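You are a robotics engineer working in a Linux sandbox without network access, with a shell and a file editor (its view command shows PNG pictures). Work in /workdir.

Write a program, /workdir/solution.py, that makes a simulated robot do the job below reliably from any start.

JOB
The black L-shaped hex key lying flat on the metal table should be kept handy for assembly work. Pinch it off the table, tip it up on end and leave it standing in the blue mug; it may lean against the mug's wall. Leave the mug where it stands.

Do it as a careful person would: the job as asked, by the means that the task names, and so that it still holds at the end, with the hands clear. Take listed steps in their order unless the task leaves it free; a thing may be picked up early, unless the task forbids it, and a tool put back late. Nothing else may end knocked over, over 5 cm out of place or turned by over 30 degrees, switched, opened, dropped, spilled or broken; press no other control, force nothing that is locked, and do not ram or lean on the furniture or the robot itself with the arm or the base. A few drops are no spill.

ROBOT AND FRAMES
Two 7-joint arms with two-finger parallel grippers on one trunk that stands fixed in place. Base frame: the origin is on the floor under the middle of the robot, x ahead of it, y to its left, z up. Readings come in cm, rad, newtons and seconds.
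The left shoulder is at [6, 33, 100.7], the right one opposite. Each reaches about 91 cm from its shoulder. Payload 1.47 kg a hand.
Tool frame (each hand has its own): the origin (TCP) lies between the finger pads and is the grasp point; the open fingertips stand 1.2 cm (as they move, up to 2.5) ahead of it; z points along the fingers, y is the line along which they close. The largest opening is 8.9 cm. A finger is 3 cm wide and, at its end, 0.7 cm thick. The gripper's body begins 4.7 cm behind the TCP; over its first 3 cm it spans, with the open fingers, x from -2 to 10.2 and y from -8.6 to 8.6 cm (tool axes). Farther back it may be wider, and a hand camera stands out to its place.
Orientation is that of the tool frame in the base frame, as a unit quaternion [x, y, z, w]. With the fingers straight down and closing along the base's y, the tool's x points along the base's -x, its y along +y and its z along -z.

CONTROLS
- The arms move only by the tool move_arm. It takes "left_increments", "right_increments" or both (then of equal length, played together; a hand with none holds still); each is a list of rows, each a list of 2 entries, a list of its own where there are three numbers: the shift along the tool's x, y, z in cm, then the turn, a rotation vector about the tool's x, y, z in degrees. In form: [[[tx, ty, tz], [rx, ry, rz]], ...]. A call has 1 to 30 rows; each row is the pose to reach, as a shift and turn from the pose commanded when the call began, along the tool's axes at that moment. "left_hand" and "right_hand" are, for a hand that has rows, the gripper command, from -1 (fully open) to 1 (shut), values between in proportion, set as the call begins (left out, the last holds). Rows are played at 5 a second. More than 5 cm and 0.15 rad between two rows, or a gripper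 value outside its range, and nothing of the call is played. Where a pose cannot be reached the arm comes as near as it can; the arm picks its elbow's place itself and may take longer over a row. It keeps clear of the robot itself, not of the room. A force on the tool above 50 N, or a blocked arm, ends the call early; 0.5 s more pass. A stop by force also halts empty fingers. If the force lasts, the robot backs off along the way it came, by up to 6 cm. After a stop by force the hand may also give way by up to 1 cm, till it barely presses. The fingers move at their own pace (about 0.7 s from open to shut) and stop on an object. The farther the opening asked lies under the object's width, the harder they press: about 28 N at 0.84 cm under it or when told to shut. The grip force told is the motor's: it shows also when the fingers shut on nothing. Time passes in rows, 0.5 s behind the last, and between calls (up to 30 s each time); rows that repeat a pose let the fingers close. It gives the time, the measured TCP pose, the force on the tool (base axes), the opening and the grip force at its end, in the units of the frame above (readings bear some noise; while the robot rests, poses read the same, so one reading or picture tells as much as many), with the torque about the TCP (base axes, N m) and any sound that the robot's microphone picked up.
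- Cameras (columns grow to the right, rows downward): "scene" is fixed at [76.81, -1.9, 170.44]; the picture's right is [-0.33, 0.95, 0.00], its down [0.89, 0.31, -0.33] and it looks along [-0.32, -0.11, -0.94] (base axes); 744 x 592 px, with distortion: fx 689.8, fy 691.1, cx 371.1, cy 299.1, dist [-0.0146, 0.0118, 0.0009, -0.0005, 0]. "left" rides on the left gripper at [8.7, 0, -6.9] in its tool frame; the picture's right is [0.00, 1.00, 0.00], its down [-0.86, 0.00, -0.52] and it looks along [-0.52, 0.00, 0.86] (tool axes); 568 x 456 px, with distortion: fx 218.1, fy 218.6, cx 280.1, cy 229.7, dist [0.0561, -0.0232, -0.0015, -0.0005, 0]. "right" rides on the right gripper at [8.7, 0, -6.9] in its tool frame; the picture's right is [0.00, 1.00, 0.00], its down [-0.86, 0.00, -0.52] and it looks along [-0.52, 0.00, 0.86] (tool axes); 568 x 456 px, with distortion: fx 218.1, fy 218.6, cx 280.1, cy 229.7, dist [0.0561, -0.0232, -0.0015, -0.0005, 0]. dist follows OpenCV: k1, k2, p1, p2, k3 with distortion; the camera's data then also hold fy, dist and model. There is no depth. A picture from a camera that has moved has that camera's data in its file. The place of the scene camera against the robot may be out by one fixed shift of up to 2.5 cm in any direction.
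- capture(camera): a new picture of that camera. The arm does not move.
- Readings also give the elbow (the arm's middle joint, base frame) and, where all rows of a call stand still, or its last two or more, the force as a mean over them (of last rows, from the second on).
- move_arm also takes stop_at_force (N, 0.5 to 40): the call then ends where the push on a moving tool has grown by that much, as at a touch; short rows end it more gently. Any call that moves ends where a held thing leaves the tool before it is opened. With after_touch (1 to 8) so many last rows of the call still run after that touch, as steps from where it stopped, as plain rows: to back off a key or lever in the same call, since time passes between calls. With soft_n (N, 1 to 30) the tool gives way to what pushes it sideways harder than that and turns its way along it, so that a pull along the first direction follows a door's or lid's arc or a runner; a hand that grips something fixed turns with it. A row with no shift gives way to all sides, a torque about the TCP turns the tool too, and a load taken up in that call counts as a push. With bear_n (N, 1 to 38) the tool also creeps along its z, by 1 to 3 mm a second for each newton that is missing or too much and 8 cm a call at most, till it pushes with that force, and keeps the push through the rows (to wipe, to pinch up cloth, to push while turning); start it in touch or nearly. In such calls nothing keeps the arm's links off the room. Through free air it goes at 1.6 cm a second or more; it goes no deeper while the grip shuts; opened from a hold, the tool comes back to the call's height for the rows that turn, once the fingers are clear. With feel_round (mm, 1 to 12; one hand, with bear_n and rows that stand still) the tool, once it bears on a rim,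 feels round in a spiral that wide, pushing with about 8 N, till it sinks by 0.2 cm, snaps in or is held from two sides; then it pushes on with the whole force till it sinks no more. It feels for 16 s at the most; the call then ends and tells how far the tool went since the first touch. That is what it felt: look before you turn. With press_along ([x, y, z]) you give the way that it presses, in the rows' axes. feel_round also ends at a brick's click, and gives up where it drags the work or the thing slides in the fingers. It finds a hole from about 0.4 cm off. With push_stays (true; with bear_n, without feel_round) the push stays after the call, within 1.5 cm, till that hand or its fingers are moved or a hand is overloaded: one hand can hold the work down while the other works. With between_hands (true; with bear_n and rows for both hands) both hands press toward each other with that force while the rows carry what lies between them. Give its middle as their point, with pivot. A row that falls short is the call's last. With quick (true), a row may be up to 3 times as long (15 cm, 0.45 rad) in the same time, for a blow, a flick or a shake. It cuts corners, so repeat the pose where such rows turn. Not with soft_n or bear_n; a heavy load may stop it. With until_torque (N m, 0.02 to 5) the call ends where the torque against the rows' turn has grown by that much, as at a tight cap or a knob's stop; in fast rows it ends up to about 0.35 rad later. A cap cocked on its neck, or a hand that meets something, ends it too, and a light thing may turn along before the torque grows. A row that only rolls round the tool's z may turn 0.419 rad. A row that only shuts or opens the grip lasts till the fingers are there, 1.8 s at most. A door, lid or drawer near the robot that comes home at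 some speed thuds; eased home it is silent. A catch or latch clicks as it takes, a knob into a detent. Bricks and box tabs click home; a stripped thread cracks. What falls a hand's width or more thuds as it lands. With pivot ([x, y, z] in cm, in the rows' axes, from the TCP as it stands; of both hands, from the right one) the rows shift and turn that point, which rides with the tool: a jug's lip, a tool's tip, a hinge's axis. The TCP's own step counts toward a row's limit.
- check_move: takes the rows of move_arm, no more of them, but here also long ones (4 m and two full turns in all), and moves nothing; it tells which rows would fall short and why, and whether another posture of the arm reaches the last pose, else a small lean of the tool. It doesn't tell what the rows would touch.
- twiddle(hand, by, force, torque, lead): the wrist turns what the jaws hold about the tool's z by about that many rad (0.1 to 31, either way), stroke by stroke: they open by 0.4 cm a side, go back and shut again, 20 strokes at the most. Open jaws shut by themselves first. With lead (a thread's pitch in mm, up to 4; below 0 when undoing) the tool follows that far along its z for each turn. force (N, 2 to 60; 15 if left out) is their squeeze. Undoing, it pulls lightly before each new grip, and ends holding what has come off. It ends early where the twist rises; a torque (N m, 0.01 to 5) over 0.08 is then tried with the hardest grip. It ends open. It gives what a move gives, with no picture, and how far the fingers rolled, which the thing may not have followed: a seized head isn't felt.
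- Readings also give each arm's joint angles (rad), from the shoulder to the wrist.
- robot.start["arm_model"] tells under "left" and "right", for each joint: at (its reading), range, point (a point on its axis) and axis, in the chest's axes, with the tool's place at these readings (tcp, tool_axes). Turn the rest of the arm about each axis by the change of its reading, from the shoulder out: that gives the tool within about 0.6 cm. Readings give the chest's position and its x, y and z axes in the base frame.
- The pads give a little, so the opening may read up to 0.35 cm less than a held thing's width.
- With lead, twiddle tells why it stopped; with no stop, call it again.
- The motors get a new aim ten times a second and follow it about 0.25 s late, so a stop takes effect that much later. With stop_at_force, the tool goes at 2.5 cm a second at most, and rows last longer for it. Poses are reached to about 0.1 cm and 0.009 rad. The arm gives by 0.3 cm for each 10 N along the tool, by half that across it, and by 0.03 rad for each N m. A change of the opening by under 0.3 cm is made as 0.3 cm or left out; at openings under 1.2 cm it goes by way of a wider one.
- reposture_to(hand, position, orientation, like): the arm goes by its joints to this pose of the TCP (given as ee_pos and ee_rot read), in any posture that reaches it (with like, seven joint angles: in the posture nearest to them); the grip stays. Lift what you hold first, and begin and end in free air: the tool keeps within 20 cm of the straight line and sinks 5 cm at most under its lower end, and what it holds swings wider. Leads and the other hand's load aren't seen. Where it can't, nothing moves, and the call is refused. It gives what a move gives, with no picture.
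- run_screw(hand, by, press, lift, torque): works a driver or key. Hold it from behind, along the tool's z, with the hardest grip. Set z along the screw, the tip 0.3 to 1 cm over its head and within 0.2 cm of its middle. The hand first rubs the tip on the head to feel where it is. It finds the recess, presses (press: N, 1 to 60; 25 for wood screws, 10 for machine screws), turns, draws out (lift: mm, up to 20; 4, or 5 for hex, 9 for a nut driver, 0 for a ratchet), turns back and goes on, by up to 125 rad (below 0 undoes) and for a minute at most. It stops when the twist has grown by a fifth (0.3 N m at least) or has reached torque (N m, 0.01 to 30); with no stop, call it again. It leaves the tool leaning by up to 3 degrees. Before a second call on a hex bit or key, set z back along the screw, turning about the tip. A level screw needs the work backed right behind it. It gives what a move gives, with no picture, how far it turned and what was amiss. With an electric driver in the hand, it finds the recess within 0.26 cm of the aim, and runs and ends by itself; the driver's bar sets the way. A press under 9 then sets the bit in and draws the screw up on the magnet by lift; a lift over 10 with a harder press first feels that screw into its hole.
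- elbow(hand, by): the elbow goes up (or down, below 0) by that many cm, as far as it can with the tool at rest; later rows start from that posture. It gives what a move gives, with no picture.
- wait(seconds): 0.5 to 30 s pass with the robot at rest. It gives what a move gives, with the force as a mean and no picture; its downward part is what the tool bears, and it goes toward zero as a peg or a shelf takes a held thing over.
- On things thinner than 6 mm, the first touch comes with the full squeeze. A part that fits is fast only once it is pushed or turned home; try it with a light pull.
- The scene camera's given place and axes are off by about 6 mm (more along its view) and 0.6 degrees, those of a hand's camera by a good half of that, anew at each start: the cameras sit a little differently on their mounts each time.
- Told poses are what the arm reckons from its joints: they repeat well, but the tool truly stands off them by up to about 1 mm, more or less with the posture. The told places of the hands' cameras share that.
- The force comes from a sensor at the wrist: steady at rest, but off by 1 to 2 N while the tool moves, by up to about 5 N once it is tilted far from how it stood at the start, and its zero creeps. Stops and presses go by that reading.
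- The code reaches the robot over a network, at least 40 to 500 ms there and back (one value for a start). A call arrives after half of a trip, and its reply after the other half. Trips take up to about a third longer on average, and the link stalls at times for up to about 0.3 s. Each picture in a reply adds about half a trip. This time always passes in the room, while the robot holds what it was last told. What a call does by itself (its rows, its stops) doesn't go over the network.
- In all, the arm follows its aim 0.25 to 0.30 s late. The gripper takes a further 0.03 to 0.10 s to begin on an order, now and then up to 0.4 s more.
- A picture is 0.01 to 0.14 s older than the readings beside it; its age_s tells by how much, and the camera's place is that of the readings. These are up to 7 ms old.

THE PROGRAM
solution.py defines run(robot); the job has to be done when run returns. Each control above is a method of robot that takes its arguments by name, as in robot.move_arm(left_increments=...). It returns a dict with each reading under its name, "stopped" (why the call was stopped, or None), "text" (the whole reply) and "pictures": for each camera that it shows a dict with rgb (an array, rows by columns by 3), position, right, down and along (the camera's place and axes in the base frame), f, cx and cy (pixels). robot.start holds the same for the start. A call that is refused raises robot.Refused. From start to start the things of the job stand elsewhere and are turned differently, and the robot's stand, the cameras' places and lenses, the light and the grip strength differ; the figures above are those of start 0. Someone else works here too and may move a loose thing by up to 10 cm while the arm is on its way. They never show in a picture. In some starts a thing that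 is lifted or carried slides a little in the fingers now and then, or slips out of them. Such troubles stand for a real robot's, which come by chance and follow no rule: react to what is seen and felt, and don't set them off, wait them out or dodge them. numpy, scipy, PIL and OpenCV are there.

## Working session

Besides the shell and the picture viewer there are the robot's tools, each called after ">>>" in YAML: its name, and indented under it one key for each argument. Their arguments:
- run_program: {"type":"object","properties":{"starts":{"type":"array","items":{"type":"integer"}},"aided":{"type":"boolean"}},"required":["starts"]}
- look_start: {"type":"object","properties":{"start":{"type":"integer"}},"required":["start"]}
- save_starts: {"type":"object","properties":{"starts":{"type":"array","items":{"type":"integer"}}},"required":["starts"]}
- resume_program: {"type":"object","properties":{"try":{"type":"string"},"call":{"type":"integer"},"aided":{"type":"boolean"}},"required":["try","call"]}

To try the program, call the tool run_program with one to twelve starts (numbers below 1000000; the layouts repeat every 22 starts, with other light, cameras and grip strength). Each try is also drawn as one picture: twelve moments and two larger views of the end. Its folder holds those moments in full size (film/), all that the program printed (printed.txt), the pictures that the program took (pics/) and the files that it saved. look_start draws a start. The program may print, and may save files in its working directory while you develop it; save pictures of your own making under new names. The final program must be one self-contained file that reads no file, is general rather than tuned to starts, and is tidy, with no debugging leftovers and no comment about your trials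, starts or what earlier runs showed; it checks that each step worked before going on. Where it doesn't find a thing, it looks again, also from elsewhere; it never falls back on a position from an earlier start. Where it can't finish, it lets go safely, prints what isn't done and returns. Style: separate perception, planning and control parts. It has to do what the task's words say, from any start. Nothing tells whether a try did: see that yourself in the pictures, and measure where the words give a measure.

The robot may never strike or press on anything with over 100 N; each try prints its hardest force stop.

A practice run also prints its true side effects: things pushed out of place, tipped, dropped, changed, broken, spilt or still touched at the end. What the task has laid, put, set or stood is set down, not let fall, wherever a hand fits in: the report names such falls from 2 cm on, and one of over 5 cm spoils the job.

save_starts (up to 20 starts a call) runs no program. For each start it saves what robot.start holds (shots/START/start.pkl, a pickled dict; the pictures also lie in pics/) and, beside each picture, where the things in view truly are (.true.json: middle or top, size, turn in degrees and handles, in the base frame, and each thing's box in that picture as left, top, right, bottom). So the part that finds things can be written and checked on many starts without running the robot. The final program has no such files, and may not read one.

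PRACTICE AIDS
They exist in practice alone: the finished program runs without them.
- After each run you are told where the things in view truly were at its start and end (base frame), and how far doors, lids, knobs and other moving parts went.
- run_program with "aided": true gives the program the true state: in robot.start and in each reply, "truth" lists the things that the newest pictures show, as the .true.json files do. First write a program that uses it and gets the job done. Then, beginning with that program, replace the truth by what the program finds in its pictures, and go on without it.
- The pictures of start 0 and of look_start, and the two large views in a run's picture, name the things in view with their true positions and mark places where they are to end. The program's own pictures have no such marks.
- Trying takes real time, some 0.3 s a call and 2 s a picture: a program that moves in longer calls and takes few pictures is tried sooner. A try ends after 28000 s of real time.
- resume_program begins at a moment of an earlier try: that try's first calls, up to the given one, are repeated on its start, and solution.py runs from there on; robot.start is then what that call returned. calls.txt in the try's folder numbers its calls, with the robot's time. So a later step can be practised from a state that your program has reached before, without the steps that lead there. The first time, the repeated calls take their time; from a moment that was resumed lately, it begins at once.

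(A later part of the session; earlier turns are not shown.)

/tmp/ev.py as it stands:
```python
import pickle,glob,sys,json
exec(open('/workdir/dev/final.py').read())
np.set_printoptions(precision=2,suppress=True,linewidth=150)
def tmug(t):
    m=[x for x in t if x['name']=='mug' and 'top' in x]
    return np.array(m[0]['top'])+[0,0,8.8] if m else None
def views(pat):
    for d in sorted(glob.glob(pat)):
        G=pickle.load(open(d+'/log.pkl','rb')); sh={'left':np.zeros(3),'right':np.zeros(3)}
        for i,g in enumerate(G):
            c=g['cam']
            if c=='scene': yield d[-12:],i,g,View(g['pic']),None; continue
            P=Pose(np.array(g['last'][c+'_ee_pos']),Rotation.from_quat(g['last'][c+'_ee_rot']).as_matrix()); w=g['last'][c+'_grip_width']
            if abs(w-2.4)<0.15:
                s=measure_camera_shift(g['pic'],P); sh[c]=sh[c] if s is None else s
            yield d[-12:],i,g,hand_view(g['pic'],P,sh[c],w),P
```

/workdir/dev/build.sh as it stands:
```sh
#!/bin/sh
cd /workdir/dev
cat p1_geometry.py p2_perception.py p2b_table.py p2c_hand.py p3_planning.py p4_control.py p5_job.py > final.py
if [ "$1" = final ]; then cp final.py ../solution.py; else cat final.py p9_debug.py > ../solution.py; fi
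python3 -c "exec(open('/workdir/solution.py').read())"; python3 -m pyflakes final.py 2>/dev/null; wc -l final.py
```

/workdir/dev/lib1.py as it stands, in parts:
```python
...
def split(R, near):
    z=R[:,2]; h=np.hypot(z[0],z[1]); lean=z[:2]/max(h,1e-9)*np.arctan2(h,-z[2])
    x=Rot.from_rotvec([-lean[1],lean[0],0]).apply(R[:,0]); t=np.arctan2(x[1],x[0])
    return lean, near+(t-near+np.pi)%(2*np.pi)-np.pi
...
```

```bash
cd /workdir; cat /tmp/t3.py | head -40; (python3 /tmp/t3.py 0 11 > /tmp/o1.txt 2>&1 &  python3 /tmp/t3.py 11 22 > /tmp/o2.txt 2>&1; wait); cat /tmp/o1.txt /tmp/o2.txt | cut -c1-220
```

```text
import sys,time
exec(open('/tmp/ev.py').read())
np.set_printoptions(precision=0,suppress=True,linewidth=150)
from multiprocessing import Pool
SH={'left':np.array([6,33,100.7]),'right':np.array([6,-33,100.7])}
def ps(p): return '%s(%.1f,f%.0f,p%.0f)'%(p.side[0],p.along,np.degrees(p.facing),np.degrees(p.pitch))
def info(w,side,start,R,held):
    P=Pose(np.array([p.place for p in [start]+R]),np.array([p.axes for p in [start]+R]))
    st=length(np.diff(P.place,axis=0)).max(); ro=max(Rotation.from_matrix(a.T@b).magnitude() for a,b in zip(P.axes[:-1],P.axes[1:]))
    low=np.array([p.to_base(held.to_base(KEY_AXIS))[:,2].min()-85 for p in R]); c=clearances(w,side,P,hand_and_key_balls(held))
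    return '[n%d r%.0f h%.0f m%.1f c%.1f%s]'%(len(R),w.table.room(P.place+P.axes@held.to_base(KEY_AXIS).mean(axis=0)).mean(),low.max(),c[0].min(),c[1].min(),' STEP %.1f %.2f'%(st,ro) if st>4.6 or ro>0.14 else '')
def world(n):
    it=views(glob.glob(f'/workdir/runs/00[678]_start{n}')[0]); v0=next(it)[3]; v1=next(it)[3]
    w=World(SH,Tabletop()); k0=find_key(v0,85.,-np.inf); rim=find_mug(v0,85.); w.table.add(v0,k0,rim)
    w.key=find_key(v1,85.,-np.inf); sh=w.key.middle-k0.middle; w.rim=rim+sh; w.handle=find_handle(v0,rim); w.table.shift(sh); w.table.add(v1,w.key,w.rim); return w
def plan(w):
    out=''
    for n in range(4):
        P=Planner(w); p=P.best_pinch()
        if p is None: out+=' NONE'; break
        po=p.pose(w.key); c=clearances(w,p.side,po); held=p.key_in_hand(w.key.hand); st=po.shifted(LIFT*UP)
        out+=' %s sl%.1f cl%.0f/%.0f'%(ps(p),slack(SH[p.side],po),c[0],c[1])
        if p.at_tip:
            I=plan_insertion(w,p.side,held,st); U=plan_tipping_up(w,p.side,st,held,I.gate); foot=U.to_base(held.to_base(np.array([KEY_LONG,0,0])))
            out+=' up%s d%.0f rm%.0f %s %s c%.1f sl%.1f'%(foot[:2],length((foot-w.rim)[:2]),w.table.room(foot),info(w,p.side,st,route(w,p.side,st,U,held,True),held),info(w,p.side,U,route(w,p.side,U,within_reach(SH[p.side],I.gate.shifted(UP),0.5),held),held),I.cost,slack(SH[p.side],I.gate)); break
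        w.key,_=P.best_spot(p,w.key.middle); out+=' ->%s y%.0f rm%.0f %s|'%(w.key.middle[:2],np.degrees(w.key.yaw),w.table.room(w.key.middle),info(w,p.side,st,route(w,p.side,st,p.pose(w.key).shifted(LIFT*UP),held,True),held))
    return out
def job(n): return '%d%s'%(n,plan(world(n)))
if __name__=='__main__': print('\n'.join(Pool(2).map(job,range(int(sys.argv[1]),int(sys.argv[2])))))
0 r(1.6,f0,p45) sl8.2 cl18/8 up[67.  1.] d30 rm11 [n29 r11 h4 m8.1 c4.5] [n19 r7 h12 m1.5 c8.8] c0.9 sl17.2
1 l(6.3,f180,p25) sl9.6 cl22/4 ->[70. 28.] y75 rm9 [n50 r10 h6 m17.7 c2.0]| l(1.1,f0,p35) sl8.4 cl16/8 up[73. 11.] d16 rm11 [n29 r10 h4 m11.3 c7.5] [n14 r5 h14 m2.1 c7.6] c5.4 sl2.9
2 r(1.6,f0,p45) sl23.1 cl4/10 up[ 67. -11.] d16 rm11 [n31 r11 h4 m3.7 c9.0] [n14 r4 h15 m2.1 c8.0] c1.1 sl11.5
3 r(1.6,f0,p45) sl13.9 cl10/8 up[ 69. -35.] d15 rm12 [n25 r12 h4 m8.5 c7.5] [n14 r4 h15 m2.1 c9.4] c0.9 sl11.5
4 r(9.2,f-90,p50) sl15.7 cl5/15 ->[72.  5.] y75 rm7 [n31 r8 h4 m6.2 c4.7]| r(1.6,f0,p45) sl8.4 cl4/9 up[75. -1.] d20 rm10 [n28 r9 h4 m5.2 c5.3] [n15 r5 h14 m2.1 c8.0] c1.0 sl8.6
5 l(6.3,f180,p35) sl20.1 cl38/17 ->[68. 15.] y75 rm12 [n44 r12 h4 m39.7 c5.1]| r(1.6,f0,p45) sl9.1 cl22/9 up[ 67. -25.] d19 rm11 [n26 r11 h4 m7.8 c6.6] [n15 r5 h14 m2.1 c11.8] c1.0 sl20.0
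6 l(1.6,f0,p45) sl20.6 cl23/11 up[67.  3.] d18 rm11 [n35 r14 h4 m8.2 c10.9] [n14 r6 h14 m2.1 c12.7] c1.2 sl4.0
7 r(1.6,f0,p45) sl30.4 cl18/16 up[ 69. -23.] d19 rm12 [n31 r10 h4 m8.0 c6.6] [n15 r5 h14 m2.1 c8.5] c1.2 sl10.3
8 l(1.6,f0,p35) sl5.9 cl1/3 up[73. 25.] d15 rm10 [n26 r9 h4 m2.6 c2.7] [n14 r3 h15 m2.1 c8.2] c2.5 sl5.0
9 l(6.3,f180,p35) sl24.5 cl22/8 ->[65. 22.] y60 rm7 [n47 r6 h4 m22.3 c2.2]| l(1.6,f0,p45) sl15.9 cl16/3 up[67. -1.] d16 rm10 [n26 r8 h4 m9.2 c3.4] [n14 r4 h14 m2.1 c7.6] c0.9 sl3.4
10 l(6.3,f180,p35) sl23.8 cl38/8 ->[68. 22.] y75 rm11 [n20 r10 h4 m30.8 c4.3]| r(1.6,f0,p45) sl5.3 cl17/9 up[67. -7.] d14 rm11 [n28 r11 h4 m7.5 c8.8] [n14 r3 h15 m2.1 c7.1] c1.1 sl8.2
11 l(5.3,f0,p35) sl9.8 cl40/4 ->[78. 10.] y30 rm12 [n9 r10 h4 m22.0 c3.8]| r(1.6,f0,p45) sl8.0 cl21/13 up[77. -9.] d18 rm11 [n34 r12 h4 m7.9 c7.5] [n14 r5 h14 m2.1 c8.7] c1.7 sl4.4
12 l(1.1,f0,p35) sl2.4 cl10/4 up[75. -5.] d15 rm11 [n35 r11 h4 m5.9 c4.2] [n14 r4 h15 m2.1 c9.5] c5.1 sl3.1
13 l(5.3,f0,p45) sl3.6 cl49/7 ->[78.  8.] y15 rm12 [n32 r11 h4 m44.6 c4.4]| r(1.6,f0,p45) sl8.6 cl38/10 up[ 73. -25.] d28 rm12 [n37 r11 h4 m8.2 c4.1] [n18 r7 h13 m1.5 c9.1] c1.2 sl12.7
14 r(1.6,f0,p45) sl2.6 cl28/5 up[ 77. -23.] d16 rm12 [n30 r9 h4 m8.5 c3.9] [n14 r4 h15 m2.1 c11.5] c1.2 sl8.0
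15 l(9.2,f90,p30) sl11.6 cl12/4 ->[75. 32.] y-45 rm9 [n36 r8 h5 m13.5 c1.3]| l(1.6,f0,p45) sl16.0 cl34/2 up[77. 29.] d38 rm10 [n36 r11 h4 m23.3 c2.7] [n22 r4 h17 m2.1 c2.0] c2.6 sl4.4
16 r(9.2,f90,p40) sl5.0 cl9/6 ->[75. -8.] y-30 rm14 [n35 r13 h4 m5.2 c3.1]| r(1.6,f0,p45) sl9.9 cl15/9 up[71. -9.] d21 rm10 [n33 r13 h4 m6.6 c8.1] [n15 r6 h14 m2.1 c6.5] c1.0 sl6.8
17 l(9.2,f-90,p30) sl6.6 cl28/12 ->[78. 15.] y45 rm12 [n32 r11 h4 m29.7 c6.0]| r(1.6,f0,p45) sl4.9 cl21/10 up[77. -9.] d15 rm11 [n31 r11 h4 m7.8 c8.1] [n14 r3 h15 m2.1 c11.6] c1.2 sl5.4
18 l(6.3,f180,p25) sl21.5 cl7/10 ->[65. 35.] y60 rm10 [n19 r10 h4 m7.5 c5.2]| l(1.6,f0,p45) sl21.2 cl5/11 up[65. 25.] d15 rm10 [n26 r11 h4 m6.4 c7.1] [n14 r3 h15 m2.1 c10.3] c0.9 sl14.3
19 l(1.6,f0,p45) sl11.9 cl11/10 up[71. 27.] d22 rm10 [n28 r10 h4 m6.6 c9.6] [n15 r6 h13 m2.1 c11.4] c0.9 sl6.0
20 r(1.6,f0,p45) sl18.4 cl3/7 up[ 71. -17.] d15 rm10 [n28 r9 h4 m3.1 c7.1] [n14 r3 h15 m2.1 c4.9] c0.9 sl8.3
21 r(1.6,f0,p45) sl20.2 cl13/15 up[73. -7.] d15 rm10 [n31 r9 h4 m7.9 c8.7] [n14 r3 h15 m2.1 c7.8] c1.2 sl4.2
```

```bash
cd /workdir/dev; ./build.sh final; cmp final.py ../solution.py && grep -n -i 'truth\|debug\|pickle\|open(\|start [0-9]\|trial' ../solution.py
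```

```text
1426 final.py
262:        def misses(trial, found=found):
263:            return np.concatenate([((view.project(outline(trial[:-1])[0]) - edges) * normals).sum(axis=1) + trial[-1]
```

>>> run_program:
  starts: [110,111,112,113,114,115,116,117,118,119,120]
  aided: false

```text
start 110: the program ran to its end; ended at 89 s after 35 calls; force stops 0; side effects: none; picture: runs/014_start110/film.png
truly, at the start (base frame, cm): large hex key middle [71.3, 0.8, 85.3], turned -32.0 degrees; mug top [61.6, -28.6, 85.7], turned 76.0 degrees; mug middle [62.0, -26.9, 89.7], turned 76.0 degrees
truly, at the end (base frame, cm): large hex key middle [61.5, -28.5, 90.4], turned -104.0 degrees; mug top [61.6, -28.6, 85.7], turned 76.0 degrees; mug middle [62.0, -26.9, 89.7], turned 76.0 degrees
truly, parts that move: control cabinet door turns from 0 (shut) to 115 (open) degrees: 0 at the start, 0 to 0 on the way, 0 at the end
The hex key stands in the mug.

start 111: the program ran to its end; ended at 139 s after 55 calls; force stops 0; side effects: none; picture: runs/014_start111/film.png
truly, at the start (base frame, cm): large hex key middle [69.6, 34.1, 85.3], turned -94.0 degrees; mug top [87.0, 2.5, 85.7], turned -84.0 degrees
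truly, at the end (base frame, cm): large hex key middle [88.9, 2.1, 90.5], turned -143.0 degrees; mug top [87.0, 2.5, 85.7], turned -84.0 degrees
truly, parts that move: cabinet latch turns from 0 (shut) to 90 (open) degrees: -0 at the start, -0 to -0 on the way, -0 at the end; near organiser front clip turns from 0 (shut) to 75 (open) degrees: 0 at the start, 0 to 0 on the way, 0 at the end; near organiser lid turns from 0 (shut) to 105 (open) degrees: -0 at the start, -0 to -0 on the way, -0 at the end; control cabinet door turns from 0 (shut) to 115 (open) degrees: 0 at the start, 0 to 0 on the way, 0 at the end
The hex key stands in the mug.

start 112: the program ran to its end; ended at 247 s after 113 calls; force stops 0; side effects: none; picture: runs/014_start112/film.png
truly, at the start (base frame, cm): large hex key middle [66.7, -8.8, 85.3], turned 48.0 degrees; mug top [70.5, -26.4, 85.7], turned 48.0 degrees; mug middle [71.7, -25.1, 89.7], turned 48.0 degrees
truly, at the end (base frame, cm): large hex key middle [70.9, -25.7, 90.5], turned -93.0 degrees; mug top [70.5, -26.4, 85.7], turned 48.0 degrees
Setback: the key is not under the fingers.
Setback: the key is not in the fingers.
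Setback: the key is not in the fingers.
Setback: the key is not in the fingers.
The hex key stands in the mug.

start 113: the program ran to its end; ended at 71 s after 34 calls; force stops 0; side effects: none; picture: runs/014_start113/film.png
truly, at the start (base frame, cm): large hex key middle [67.7, -14.6, 85.3], turned 77.0 degrees; mug top [68.4, -50.1, 85.7], turned 24.0 degrees
truly, at the end (base frame, cm): large hex key middle [68.6, -50.1, 90.4], turned 157.0 degrees; mug middle [70.0, -49.4, 89.7], turned 24.0 degrees
truly, parts that move: waffle iron lid turns from 0 (shut) to 100 (open) degrees: -0 at the start, -0 to -0 on the way, -0 at the end; browning dial turns from 0 (shut) to 240 (open) degrees: 0 at the start, 0 to 0 on the way, 0 at the end
The hex key stands in the mug.

start 114: the program ran to its end; ended at 149 s after 64 calls; force stops 0; side effects: none; picture: runs/014_start114/film.png
truly, at the start (base frame, cm): large hex key middle [72.2, -1.7, 85.3], turned 158.0 degrees; mug top [73.4, -20.6, 85.7], turned 70.0 degrees; mug middle [74.0, -18.9, 89.7], turned 70.0 degrees
truly, at the end (base frame, cm): large hex key middle [74.0, -21.7, 90.3], turned 149.0 degrees; mug top [73.4, -20.6, 85.7], turned 70.0 degrees
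truly, parts that move: control cabinet door turns from 0 (shut) to 115 (open) degrees: 0 at the start, 0 to 0 on the way, 0 at the end; cabinet latch turns from 0 (shut) to 90 (open) degrees: -0 at the start, -0 to -0 on the way, -0 at the end
The hex key stands in the mug.

start 115: the program ran to its end; ended at 184 s after 80 calls; force stops 0; side effects: none; picture: runs/014_start115/film.png
truly, at the start (base frame, cm): large hex key middle [62.8, 15.3, 85.3], turned -138.0 degrees; mug top [60.9, -42.9, 85.7], turned 93.0 degrees; mug middle [60.8, -41.1, 89.7], turned 93.0 degrees
truly, at the end (base frame, cm): large hex key middle [61.3, -44.1, 90.3], turned 136.0 degrees; mug top [60.9, -42.9, 85.7], turned 93.0 degrees; mug middle [60.8, -41.1, 89.7], turned 93.0 degrees
truly, parts that move: cabinet latch turns from 0 (shut) to 90 (open) degrees: -0 at the start, -0 to -0 on the way, -0 at the end; control cabinet door turns from 0 (shut) to 115 (open) degrees: 0 at the start, 0 to 0 on the way, 0 at the end; waffle iron lid turns from 0 (shut) to 100 (open) degrees: -0 at the start, -0 to -0 on the way, -0 at the end; browning dial turns from 0 (shut) to 240 (open) degrees: 0 at the start, 0 to 0 on the way, 0 at the end
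Setback: the key is not in the fingers.
The hex key stands in the mug.

start 116: the program ran to its end; ended at 75 s after 32 calls; force stops 0; side effects: none; picture: runs/014_start116/film.png
truly, at the start (base frame, cm): large hex key middle [71.4, 12.9, 85.3], turned -50.0 degrees; mug top [62.3, -14.3, 85.7], turned -106.0 degrees; mug middle [61.8, -16.0, 89.7], turned -106.0 degrees
truly, at the end (base frame, cm): large hex key middle [63.5, -15.0, 90.3], turned -179.0 degrees; mug top [62.3, -14.3, 85.7], turned -106.0 degrees
truly, parts that move: cabinet latch turns from 0 (shut) to 90 (open) degrees: -0 at the start, -0 to -0 on the way, -0 at the end; control cabinet door turns from 0 (shut) to 115 (open) degrees: 0 at the start, 0 to 0 on the way, 0 at the end
The hex key stands in the mug.

start 117: the program ran to its end; ended at 74 s after 33 calls; force stops 0; side effects: none; picture: runs/014_start117/film.png
truly, at the start (base frame, cm): large hex key middle [61.3, -8.3, 85.3], turned 34.0 degrees; mug top [72.4, -41.1, 85.7], turned 123.0 degrees; mug middle [71.4, -39.6, 89.7], turned 123.0 degrees
truly, at the end (base frame, cm): large hex key middle [73.0, -42.3, 90.4], turned 138.0 degrees; mug top [72.4, -41.1, 85.7], turned 123.0 degrees
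truly, parts that move: waffle iron lid turns from 0 (shut) to 100 (open) degrees: -0 at the start, -0 to -0 on the way, -0 at the end; browning dial turns from 0 (shut) to 240 (open) degrees: 0 at the start, 0 to 0 on the way, 0 at the end
The hex key stands in the mug.

start 118: the program ran to its end; ended at 92 s after 37 calls; force stops 0; side effects: none; picture: runs/014_start118/film.png
truly, at the start (base frame, cm): large hex key middle [77.2, 29.0, 85.3], turned 58.0 degrees; mug top [76.7, 10.9, 85.7], turned 37.0 degrees
truly, at the end (base frame, cm): large hex key middle [76.8, 10.2, 90.4], turned 129.0 degrees; mug top [76.7, 10.9, 85.7], turned 37.0 degrees
truly, parts that move: cabinet latch turns from 0 (shut) to 90 (open) degrees: -0 at the start, -0 to -0 on the way, -0 at the end; near organiser lid turns from 0 (shut) to 105 (open) degrees: -0 at the start, -0 to -0 on the way, -0 at the end
The hex key stands in the mug.

start 119: the program ran to its end; ended at 135 s after 55 calls; force stops 0; side effects: none; picture: runs/014_start119/film.png
truly, at the start (base frame, cm): large hex key middle [59.8, 16.0, 85.3], turned -144.0 degrees; mug top [63.4, -16.5, 85.7], turned -120.0 degrees; mug middle [62.5, -18.1, 89.7], turned -120.0 degrees
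truly, at the end (base frame, cm): large hex key middle [63.9, -17.9, 90.5], turned 150.0 degrees; mug top [63.4, -16.5, 85.7], turned -120.0 degrees
truly, parts that move: cabinet latch turns from 0 (shut) to 90 (open) degrees: -0 at the start, -0 to -0 on the way, -0 at the end; control cabinet door turns from 0 (shut) to 115 (open) degrees: 0 at the start, 0 to 0 on the way, 0 at the end; near organiser lid turns from 0 (shut) to 105 (open) degrees: -0 at the start, -0 to -0 on the way, -0 at the end
The hex key stands in the mug.

start 120: the program ran to its end; ended at 153 s after 68 calls; force stops 0; side effects: none; picture: runs/014_start120/film.png
truly, at the start (base frame, cm): large hex key middle [63.3, 27.0, 85.3], turned 134.0 degrees; mug top [73.1, -19.7, 85.7], turned 70.0 degrees; mug middle [73.7, -18.0, 89.7], turned 70.0 degrees
truly, at the end (base frame, cm): large hex key middle [73.7, -20.6, 90.4], turned 158.0 degrees; mug top [73.1, -19.7, 85.7], turned 70.0 degrees
truly, parts that move: cabinet latch turns from 0 (shut) to 90 (open) degrees: -0 at the start, -0 to -0 on the way, -0 at the end; near organiser lid turns from 0 (shut) to 105 (open) degrees: -0 at the start, -0 to -0 on the way, -0 at the end; near organiser front clip turns from 0 (shut) to 75 (open) degrees: 0 at the start, 0 to 0 on the way, 0 at the end
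Setback: the key is not under the fingers.
The hex key stands in the mug.
```

View /workdir/runs/014_start112/film.png

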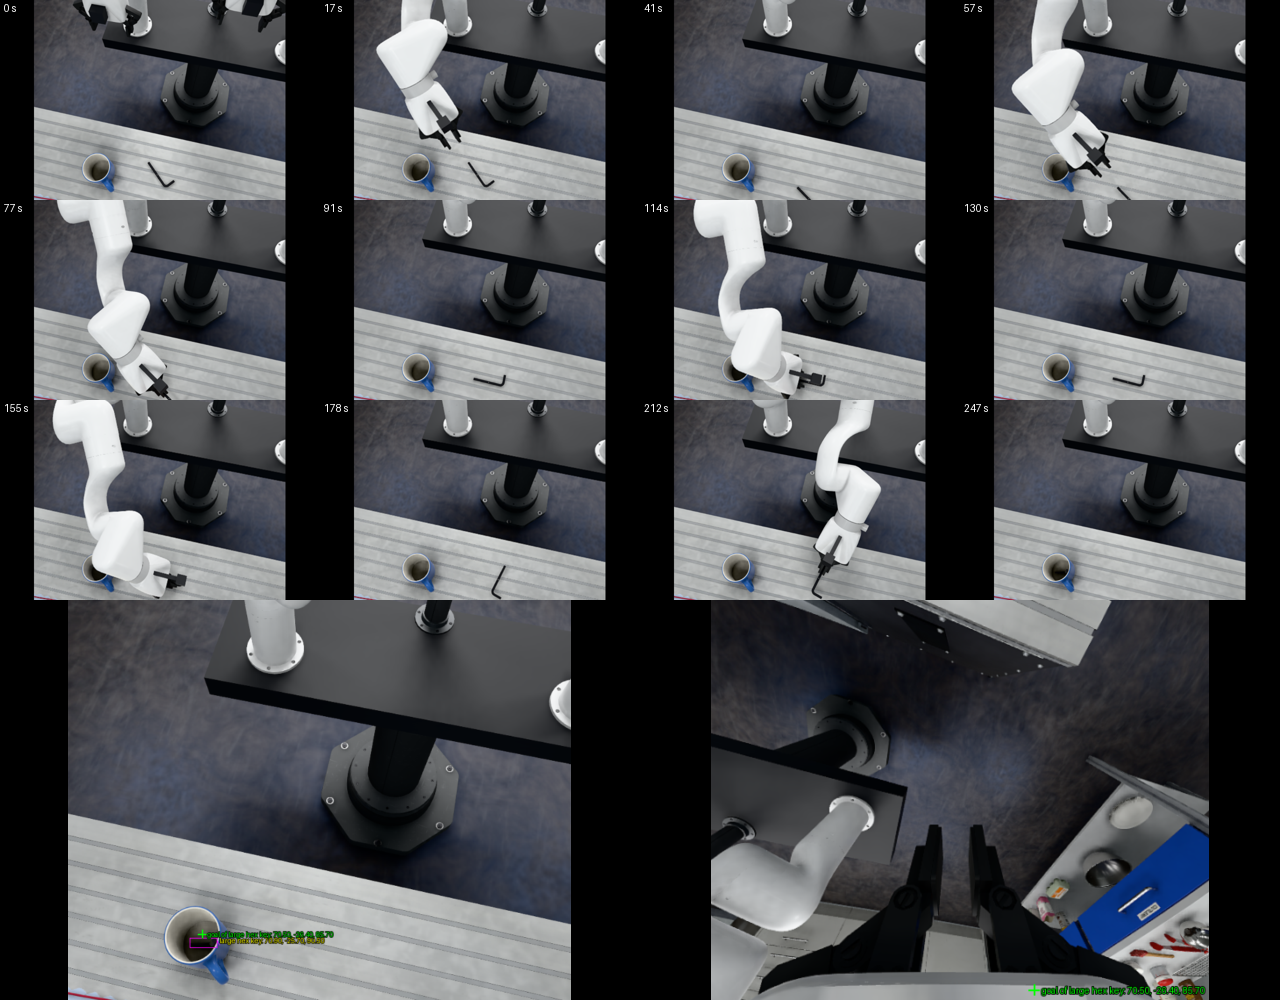

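>>> run_program:
  starts: [121,122,123,124,125,126,127,128,129,130,131]
  aided: false

```text
start 121: the program ran to its end; ended at 169 s after 71 calls; force stops 0; side effects: none; picture: runs/015_start121/film.png
truly, at the start (base frame, cm): large hex key middle [80.8, 29.1, 85.3], turned 3.0 degrees; mug top [84.4, -25.7, 85.7], turned 97.0 degrees
truly, at the end (base frame, cm): large hex key middle [84.3, -25.5, 90.4], turned -121.0 degrees; mug top [84.4, -25.7, 85.7], turned 97.0 degrees
truly, parts that move: cabinet latch turns from 0 (shut) to 90 (open) degrees: -0 at the start, -0 to -0 on the way, -0 at the end; near organiser lid turns from 0 (shut) to 105 (open) degrees: -0 at the start, -0 to -0 on the way, -0 at the end; near organiser front clip turns from 0 (shut) to 75 (open) degrees: 0 at the start, 0 to 0 on the way, 0 at the end; control cabinet door turns from 0 (shut) to 115 (open) degrees: 0 at the start, 0 to 0 on the way, 0 at the end; waffle iron lid turns from 0 (shut) to 100 (open) degrees: -0 at the start, -0 to -0 on the way, -0 at the end
Setback: the key is not under the fingers.
The hex key stands in the mug.

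start 122: the program ran to its end; ended at 191 s after 82 calls; force stops 0; side effects: none; picture: runs/015_start122/film.png
truly, at the start (base frame, cm): large hex key middle [75.3, -5.1, 85.3], turned -86.0 degrees; mug top [73.3, -20.0, 85.7], turned -85.0 degrees; mug middle [73.4, -21.8, 89.7], turned -85.0 degrees
truly, at the end (base frame, cm): large hex key middle [74.4, -19.4, 90.4], turned -119.0 degrees; mug top [73.3, -20.0, 85.7], turned -85.0 degrees
truly, parts that move: control cabinet door turns from 0 (shut) to 115 (open) degrees: 0 at the start, 0 to 0 on the way, 0 at the end; waffle iron lid turns from 0 (shut) to 100 (open) degrees: -0 at the start, -0 to -0 on the way, -0 at the end
Setback: the key is not under the fingers.
The hex key stands in the mug.

start 123: the program ran to its end; ended at 175 s after 73 calls; force stops 0; side effects: none; picture: runs/015_start123/film.png
truly, at the start (base frame, cm): large hex key middle [79.7, 6.7, 85.3], turned -75.0 degrees; mug middle [64.3, -53.2, 89.7], turned -72.0 degrees
truly, at the end (base frame, cm): large hex key middle [65.0, -51.5, 90.3], turned -153.0 degrees; mug middle [64.3, -53.2, 89.7], turned -72.0 degrees
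truly, parts that move: cabinet latch turns from 0 (shut) to 90 (open) degrees: -0 at the start, -0 to -0 on the way, -0 at the end; control cabinet door turns from 0 (shut) to 115 (open) degrees: 0 at the start, 0 to 0 on the way, 0 at the end; waffle iron lid turns from 0 (shut) to 100 (open) degrees: -0 at the start, -0 to -0 on the way, -0 at the end; browning dial turns from 0 (shut) to 240 (open) degrees: 0 at the start, 0 to 0 on the way, 0 at the end
Setback: the key is not under the fingers.
The hex key stands in the mug.

start 124: the program ran to its end; ended at 118 s after 56 calls; force stops 0; side effects: none; picture: runs/015_start124/film.png
truly, at the start (base frame, cm): large hex key middle [82.1, 12.2, 85.3], turned 40.0 degrees; mug top [75.4, -38.9, 85.7], turned 13.0 degrees
truly, at the end (base frame, cm): large hex key middle [76.3, -39.3, 90.4], turned 121.0 degrees; mug top [75.4, -38.9, 85.7], turned 13.0 degrees
truly, parts that move: cabinet latch turns from 0 (shut) to 90 (open) degrees: -0 at the start, -0 to -0 on the way, -0 at the end; control cabinet door turns from 0 (shut) to 115 (open) degrees: 0 at the start, 0 to 0 on the way, 0 at the end; waffle iron lid turns from 0 (shut) to 100 (open) degrees: -0 at the start, -0 to -0 on the way, -0 at the end; browning dial turns from 0 (shut) to 240 (open) degrees: 0 at the start, 0 to 0 on the way, 0 at the end
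Setback: the key is not in the fingers.
The hex key stands in the mug.

start 125: the program ran to its end; ended at 122 s after 56 calls; force stops 0; side effects: none; picture: runs/015_start125/film.png
truly, at the start (base frame, cm): large hex key middle [73.2, 16.4, 85.3], turned -165.0 degrees; mug top [75.4, -9.6, 85.7], turned 87.0 degrees; mug middle [75.5, -7.8, 89.7], turned 87.0 degrees
truly, at the end (base frame, cm): large hex key middle [75.1, -9.0, 90.1], turned -52.0 degrees; mug top [75.4, -9.6, 85.7], turned 87.0 degrees
truly, parts that move: cabinet latch turns from 0 (shut) to 90 (open) degrees: -0 at the start, -0 to -0 on the way, -0 at the end; control cabinet door turns from 0 (shut) to 115 (open) degrees: 0 at the start, 0 to 0 on the way, 0 at the end
The hex key stands in the mug.

start 126: the program ran to its end; ended at 136 s after 51 calls; force stops 0; side effects: none; picture: runs/015_start126/film.png
truly, at the start (base frame, cm): large hex key middle [78.9, -8.7, 85.3], turned -136.0 degrees; mug top [76.9, -28.8, 85.7], turned 149.0 degrees
truly, at the end (base frame, cm): large hex key middle [78.1, -28.7, 90.3], turned -145.0 degrees; mug top [76.9, -28.8, 85.7], turned 149.0 degrees
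truly, parts that move: control cabinet door turns from 0 (shut) to 115 (open) degrees: 0 at the start, 0 to 0 on the way, 0 at the end; browning dial turns from 0 (shut) to 240 (open) degrees: 0 at the start, 0 to 0 on the way, 0 at the end; waffle iron lid turns from 0 (shut) to 100 (open) degrees: -0 at the start, -0 to -0 on the way, -0 at the end
The hex key stands in the mug.

start 127: the program ran to its end; ended at 144 s after 60 calls; force stops 0; side effects: none; picture: runs/015_start127/film.png
truly, at the start (base frame, cm): large hex key middle [76.7, 17.6, 85.3], turned 151.0 degrees; mug top [77.1, -24.3, 85.7], turned -32.0 degrees
truly, at the end (base frame, cm): large hex key middle [77.6, -23.5, 90.2], turned -174.0 degrees
truly, parts that move: cabinet latch turns from 0 (shut) to 90 (open) degrees: -0 at the start, -0 to -0 on the way, -0 at the end; control cabinet door turns from 0 (shut) to 115 (open) degrees: 0 at the start, 0 to 0 on the way, 0 at the end
The hex key stands in the mug.

start 128: the program ran to its end; ended at 260 s after 107 calls; force stops 0; side effects: none; picture: runs/015_start128/film.png
truly, at the start (base frame, cm): large hex key middle [61.6, 25.2, 85.3], turned 125.0 degrees; mug top [63.7, 10.3, 85.7], turned -129.0 degrees; mug middle [62.6, 8.9, 89.7], turned -129.0 degrees
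truly, at the end (base frame, cm): large hex key middle [64.1, 10.0, 90.3], turned -153.0 degrees; mug top [63.7, 10.3, 85.7], turned -129.0 degrees
truly, parts that move: cabinet latch turns from 0 (shut) to 90 (open) degrees: -0 at the start, -0 to -0 on the way, -0 at the end; control cabinet door turns from 0 (shut) to 115 (open) degrees: 0 at the start, 0 to 0 on the way, 0 at the end
Setback: the key is not under the fingers.
Setback: the key is not in the fingers.
Setback: the key is not in the fingers.
The hex key stands in the mug.

start 129: the program ran to its end; ended at 69 s after 32 calls; force stops 0; side effects: none; picture: runs/015_start129/film.png
truly, at the start (base frame, cm): large hex key middle [73.3, 19.4, 85.3], turned -74.0 degrees; mug top [68.7, 4.8, 85.7], turned 146.0 degrees
truly, at the end (base frame, cm): large hex key middle [68.7, 5.0, 90.4], turned -130.0 degrees; mug top [68.7, 4.8, 85.7], turned 146.0 degrees
truly, parts that move: cabinet latch turns from 0 (shut) to 90 (open) degrees: -0 at the start, -0 to -0 on the way, -0 at the end; control cabinet door turns from 0 (shut) to 115 (open) degrees: 0 at the start, 0 to 0 on the way, 0 at the end
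The hex key stands in the mug.

start 130: the program ran to its end; ended at 75 s after 32 calls; force stops 0; side effects: none; picture: runs/015_start130/film.png
truly, at the start (base frame, cm): large hex key middle [65.3, -16.1, 85.3], turned 71.0 degrees; mug top [74.3, -31.3, 85.7], turned -101.0 degrees; mug middle [73.9, -33.1, 89.7], turned -101.0 degrees
truly, at the end (base frame, cm): large hex key middle [75.2, -32.5, 90.4], turned 154.0 degrees; mug top [74.3, -31.3, 85.7], turned -101.0 degrees
truly, parts that move: waffle iron lid turns from 0 (shut) to 100 (open) degrees: -0 at the start, -0 to -0 on the way, -0 at the end
The hex key stands in the mug.

start 131: the program ran to its end; ended at 70 s after 33 calls; force stops 0; side effects: none; picture: runs/015_start131/film.png
truly, at the start (base frame, cm): large hex key middle [66.6, 2.8, 85.3], turned 43.0 degrees; mug top [77.7, -20.5, 85.7], turned -143.0 degrees
truly, at the end (base frame, cm): large hex key middle [78.8, -19.5, 90.1], turned -159.0 degrees; mug top [77.7, -20.5, 85.7], turned -143.0 degrees
truly, parts that move: control cabinet door turns from 0 (shut) to 115 (open) degrees: 0 at the start, 0 to 0 on the way, 0 at the end
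The hex key stands in the mug.
```

```bash
cd /workdir; ls runs/015_start127 runs/015_start127/pics | head -50; cat > /tmp/ends.py <<'E'
import sys,glob,cv2,json,numpy as np
ims=[]
for d in sys.argv[1:]:
    fs=sorted(f for f in glob.glob(d+'/pics/*.png') if 'scene' not in f)
    im=cv2.imread(fs[-1]); h,w=im.shape[:2]
    im=cv2.resize(im[150:330,190:370],(250,250),interpolation=cv2.INTER_CUBIC)
    cv2.putText(im,d.split('start')[-1],(4,18),0,0.6,(0,255,255),2); ims.append(im)
while len(ims)%6: ims.append(np.zeros_like(ims[0]))
cv2.imwrite('/tmp/a.png',np.vstack([np.hstack(ims[i:i+6]) for i in range(0,len(ims),6)]))
E
python3 /tmp/ends.py runs/014_* runs/015_*
```

```text
runs/015_start127:
calls.txt
film
film.png
pics
printed.txt
solution.py

runs/015_start127/pics:
000_left.json
000_left.png
000_right.json
000_right.png
000_scene.json
000_scene.png
010_scene.json
010_scene.png
014_left.json
014_left.png
015_scene.json
015_scene.png
020_left.json
020_left.png
027_scene.json
027_scene.png
045_right.json
045_right.png
046_scene.json
046_scene.png
051_right.json
051_right.png
058_right.json
058_right.png
059_scene.json
059_scene.png
063_right.json
063_right.png
065_right.json
065_right.png
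076_right.json
076_right.png
```

View /tmp/a.png

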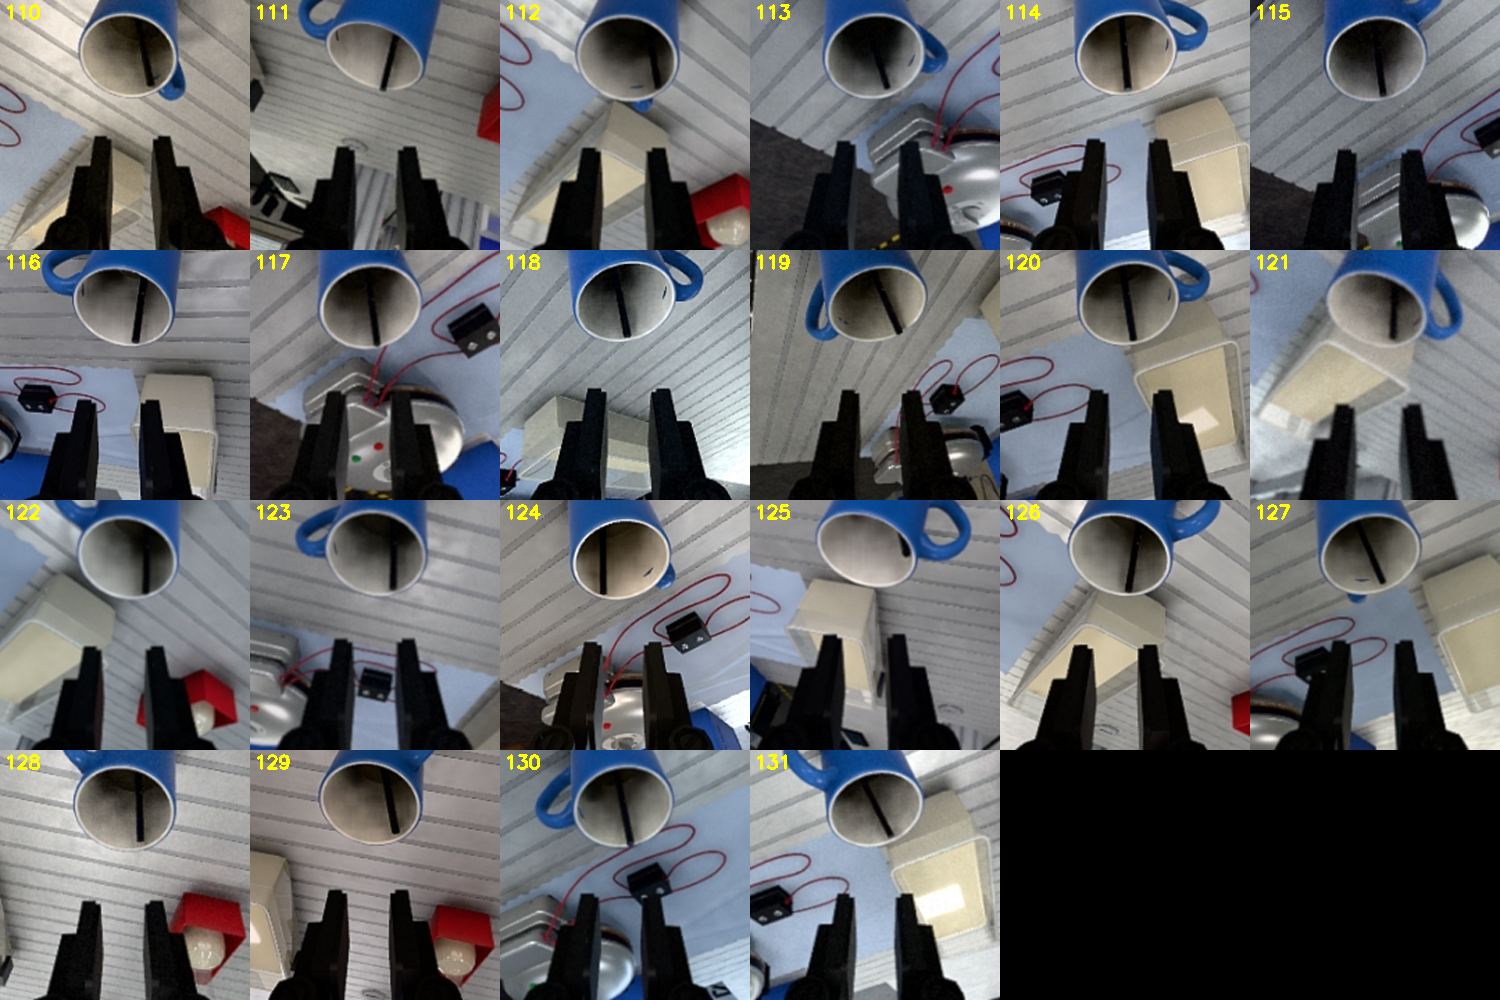

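>>> run_program:
  starts: [2001,2002,2003,2004,2005,2006,2007,2008,2009,2010,2011,2012]
  aided: false

```text
start 2001: the program ran to its end; ended at 75 s after 33 calls; force stops 0; side effects: none; picture: runs/016_start2001/film.png
truly, at the start (base frame, cm): large hex key middle [66.6, 2.8, 85.3], turned 43.0 degrees; mug top [77.7, -20.5, 85.7], turned -143.0 degrees
truly, at the end (base frame, cm): large hex key middle [78.6, -21.5, 90.3], turned 155.0 degrees; mug top [77.7, -20.5, 85.7], turned -143.0 degrees
truly, parts that move: control cabinet door turns from 0 (shut) to 115 (open) degrees: 0 at the start, 0 to 0 on the way, 0 at the end
The hex key stands in the mug.

start 2002: the program ran to its end; ended at 115 s after 46 calls; force stops 0; side effects: none; picture: runs/016_start2002/film.png
truly, at the start (base frame, cm): large hex key middle [71.3, 0.8, 85.3], turned -32.0 degrees; mug top [61.6, -28.6, 85.7], turned 76.0 degrees; mug middle [62.0, -26.9, 89.7], turned 76.0 degrees
truly, at the end (base frame, cm): large hex key middle [61.5, -28.5, 90.3], turned -87.0 degrees; mug top [61.6, -28.6, 85.7], turned 76.0 degrees; mug middle [62.0, -26.9, 89.7], turned 76.0 degrees
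Setback: the key is not under the fingers.
The hex key stands in the mug.

start 2003: the program ran to its end; ended at 128 s after 55 calls; force stops 0; side effects: none; picture: runs/016_start2003/film.png
truly, at the start (base frame, cm): large hex key middle [69.6, 34.1, 85.3], turned -94.0 degrees; mug top [87.0, 2.5, 85.7], turned -84.0 degrees
truly, at the end (base frame, cm): large hex key middle [88.5, 2.2, 90.5], turned -161.0 degrees; mug top [87.0, 2.5, 85.7], turned -84.0 degrees
truly, parts that move: cabinet latch turns from 0 (shut) to 90 (open) degrees: -0 at the start, -0 to -0 on the way, -0 at the end; near organiser front clip turns from 0 (shut) to 75 (open) degrees: 0 at the start, 0 to 0 on the way, 0 at the end; near organiser lid turns from 0 (shut) to 105 (open) degrees: -0 at the start, -0 to -0 on the way, -0 at the end
The hex key stands in the mug.

start 2004: the program ran to its end; ended at 176 s after 66 calls; force stops 0; side effects: none; picture: runs/016_start2004/film.png
truly, at the start (base frame, cm): large hex key middle [66.7, -8.8, 85.3], turned 48.0 degrees; mug top [70.5, -26.4, 85.7], turned 48.0 degrees; mug middle [71.7, -25.1, 89.7], turned 48.0 degrees
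truly, at the end (base frame, cm): large hex key middle [71.3, -27.2, 90.4], turned 163.0 degrees; mug top [70.5, -26.4, 85.7], turned 48.0 degrees
truly, parts that move: browning dial turns from 0 (shut) to 240 (open) degrees: 0 at the start, 0 to 0 on the way, 0 at the end; waffle iron lid turns from 0 (shut) to 100 (open) degrees: -0 at the start, -0 to -0 on the way, -0 at the end
Setback: the key is not under the fingers.
The hex key stands in the mug.

start 2005: the program ran to its end; ended at 85 s after 37 calls; force stops 0; side effects: none; picture: runs/016_start2005/film.png
truly, at the start (base frame, cm): large hex key middle [67.7, -14.6, 85.3], turned 77.0 degrees; mug top [68.4, -50.1, 85.7], turned 24.0 degrees; mug middle [70.0, -49.4, 89.7], turned 24.0 degrees
truly, at the end (base frame, cm): large hex key middle [68.1, -50.7, 90.3], turned 125.0 degrees; mug top [68.4, -50.1, 85.7], turned 24.0 degrees; mug middle [70.0, -49.4, 89.7], turned 24.0 degrees
truly, parts that move: waffle iron lid turns from 0 (shut) to 100 (open) degrees: -0 at the start, -0 to -0 on the way, -0 at the end; browning dial turns from 0 (shut) to 240 (open) degrees: 0 at the start, 0 to 0 on the way, 0 at the end
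The hex key stands in the mug.

start 2006: the program ran to its end; ended at 125 s after 53 calls; force stops 0; side effects: none; picture: runs/016_start2006/film.png
truly, at the start (base frame, cm): large hex key middle [72.2, -1.7, 85.3], turned 158.0 degrees; mug top [73.4, -20.6, 85.7], turned 70.0 degrees
truly, at the end (base frame, cm): large hex key middle [74.0, -21.6, 90.3], turned 152.0 degrees; mug top [73.4, -20.6, 85.7], turned 70.0 degrees
truly, parts that move: control cabinet door turns from 0 (shut) to 115 (open) degrees: 0 at the start, 0 to 0 on the way, 0 at the end; cabinet latch turns from 0 (shut) to 90 (open) degrees: -0 at the start, -0 to -0 on the way, -0 at the end
The hex key stands in the mug.

start 2007: the program ran to its end; ended at 364 s after 162 calls; force stops 0; side effects: none; picture: runs/016_start2007/film.png
truly, at the start (base frame, cm): large hex key middle [62.8, 15.3, 85.3], turned -138.0 degrees; mug top [60.9, -42.9, 85.7], turned 93.0 degrees; mug middle [60.8, -41.1, 89.7], turned 93.0 degrees
truly, at the end (base frame, cm): large hex key middle [61.6, -44.0, 90.4], turned 93.0 degrees; mug top [60.9, -42.9, 85.7], turned 93.0 degrees; mug middle [60.8, -41.1, 89.7], turned 93.0 degrees
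truly, parts that move: cabinet latch turns from 0 (shut) to 90 (open) degrees: -0 at the start, -0 to -0 on the way, -0 at the end; control cabinet door turns from 0 (shut) to 115 (open) degrees: 0 at the start, 0 to 0 on the way, 0 at the end; waffle iron lid turns from 0 (shut) to 100 (open) degrees: -0 at the start, -0 to -0 on the way, -0 at the end; browning dial turns from 0 (shut) to 240 (open) degrees: 0 at the start, 0 to 0 on the way, 0 at the end
Setback: the key is not under the fingers.
Setback: the key is not in the fingers.
Setback: the key is not in the fingers.
Setback: the key is not in the fingers.
The hex key stands in the mug.

start 2008: the program ran to its end; ended at 79 s after 32 calls; force stops 0; side effects: none; picture: runs/016_start2008/film.png
truly, at the start (base frame, cm): large hex key middle [71.4, 12.9, 85.3], turned -50.0 degrees; mug top [62.3, -14.3, 85.7], turned -106.0 degrees; mug middle [61.8, -16.0, 89.7], turned -106.0 degrees
truly, at the end (base frame, cm): large hex key middle [63.3, -15.2, 90.3], turned 166.0 degrees; mug top [62.3, -14.3, 85.7], turned -106.0 degrees
truly, parts that move: cabinet latch turns from 0 (shut) to 90 (open) degrees: -0 at the start, -0 to -0 on the way, -0 at the end; control cabinet door turns from 0 (shut) to 115 (open) degrees: 0 at the start, 0 to 0 on the way, 0 at the end
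The hex key stands in the mug.

start 2009: the program ran to its end; ended at 74 s after 34 calls; force stops 0; side effects: none; picture: runs/016_start2009/film.png
truly, at the start (base frame, cm): large hex key middle [61.3, -8.3, 85.3], turned 34.0 degrees; mug top [72.4, -41.1, 85.7], turned 123.0 degrees
truly, at the end (base frame, cm): large hex key middle [72.4, -41.3, 90.3], turned 142.0 degrees; mug top [72.4, -41.1, 85.7], turned 123.0 degrees
truly, parts that move: waffle iron lid turns from 0 (shut) to 100 (open) degrees: -0 at the start, -0 to -0 on the way, -0 at the end; browning dial turns from 0 (shut) to 240 (open) degrees: 0 at the start, 0 to 0 on the way, 0 at the end
The hex key stands in the mug.

start 2010: the program ran to its end; ended at 166 s after 72 calls; force stops 0; side effects: none; picture: runs/016_start2010/film.png
truly, at the start (base frame, cm): large hex key middle [77.2, 29.0, 85.3], turned 58.0 degrees; mug top [76.7, 10.9, 85.7], turned 37.0 degrees; mug middle [78.1, 12.0, 89.7], turned 37.0 degrees
truly, at the end (base frame, cm): large hex key middle [76.6, 10.7, 90.3], turned 127.0 degrees; mug top [76.7, 10.9, 85.7], turned 37.0 degrees
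truly, parts that move: cabinet latch turns from 0 (shut) to 90 (open) degrees: -0 at the start, -0 to -0 on the way, -0 at the end; near organiser lid turns from 0 (shut) to 105 (open) degrees: -0 at the start, -0 to -0 on the way, -0 at the end
Setback: the key is not in the fingers.
Setback: the key is not in the fingers.
The hex key stands in the mug.

start 2011: the program ran to its end; ended at 146 s after 56 calls; force stops 0; side effects: none; picture: runs/016_start2011/film.png
truly, at the start (base frame, cm): large hex key middle [59.8, 16.0, 85.3], turned -144.0 degrees; mug top [63.4, -16.5, 85.7], turned -120.0 degrees; mug middle [62.5, -18.1, 89.7], turned -120.0 degrees
truly, at the end (base frame, cm): large hex key middle [64.2, -17.6, 90.2], turned 156.0 degrees; mug top [63.4, -16.5, 85.7], turned -120.0 degrees
truly, parts that move: cabinet latch turns from 0 (shut) to 90 (open) degrees: -0 at the start, -0 to -0 on the way, -0 at the end; control cabinet door turns from 0 (shut) to 115 (open) degrees: 0 at the start, 0 to 0 on the way, 0 at the end
The hex key stands in the mug.

start 2012: the program ran to its end; ended at 252 s after 111 calls; force stops 0; side effects: none; picture: runs/016_start2012/film.png
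truly, at the start (base frame, cm): large hex key middle [63.3, 27.0, 85.3], turned 134.0 degrees; mug top [73.1, -19.7, 85.7], turned 70.0 degrees; mug middle [73.7, -18.0, 89.7], turned 70.0 degrees
truly, at the end (base frame, cm): large hex key middle [74.0, -20.1, 90.4], turned 130.0 degrees; mug top [73.1, -19.7, 85.7], turned 70.0 degrees
truly, parts that move: cabinet latch turns from 0 (shut) to 90 (open) degrees: -0 at the start, -0 to -0 on the way, -0 at the end; near organiser lid turns from 0 (shut) to 105 (open) degrees: -0 at the start, -0 to -0 on the way, -0 at the end; near organiser front clip turns from 0 (shut) to 75 (open) degrees: 0 at the start, 0 to 0 on the way, 0 at the end; control cabinet door turns from 0 (shut) to 115 (open) degrees: 0 at the start, 0 to 0 on the way, 0 at the end
Setback: the key is not under the fingers.
Setback: the key is not in the fingers.
Setback: the key is not in the fingers.
The hex key stands in the mug.
```

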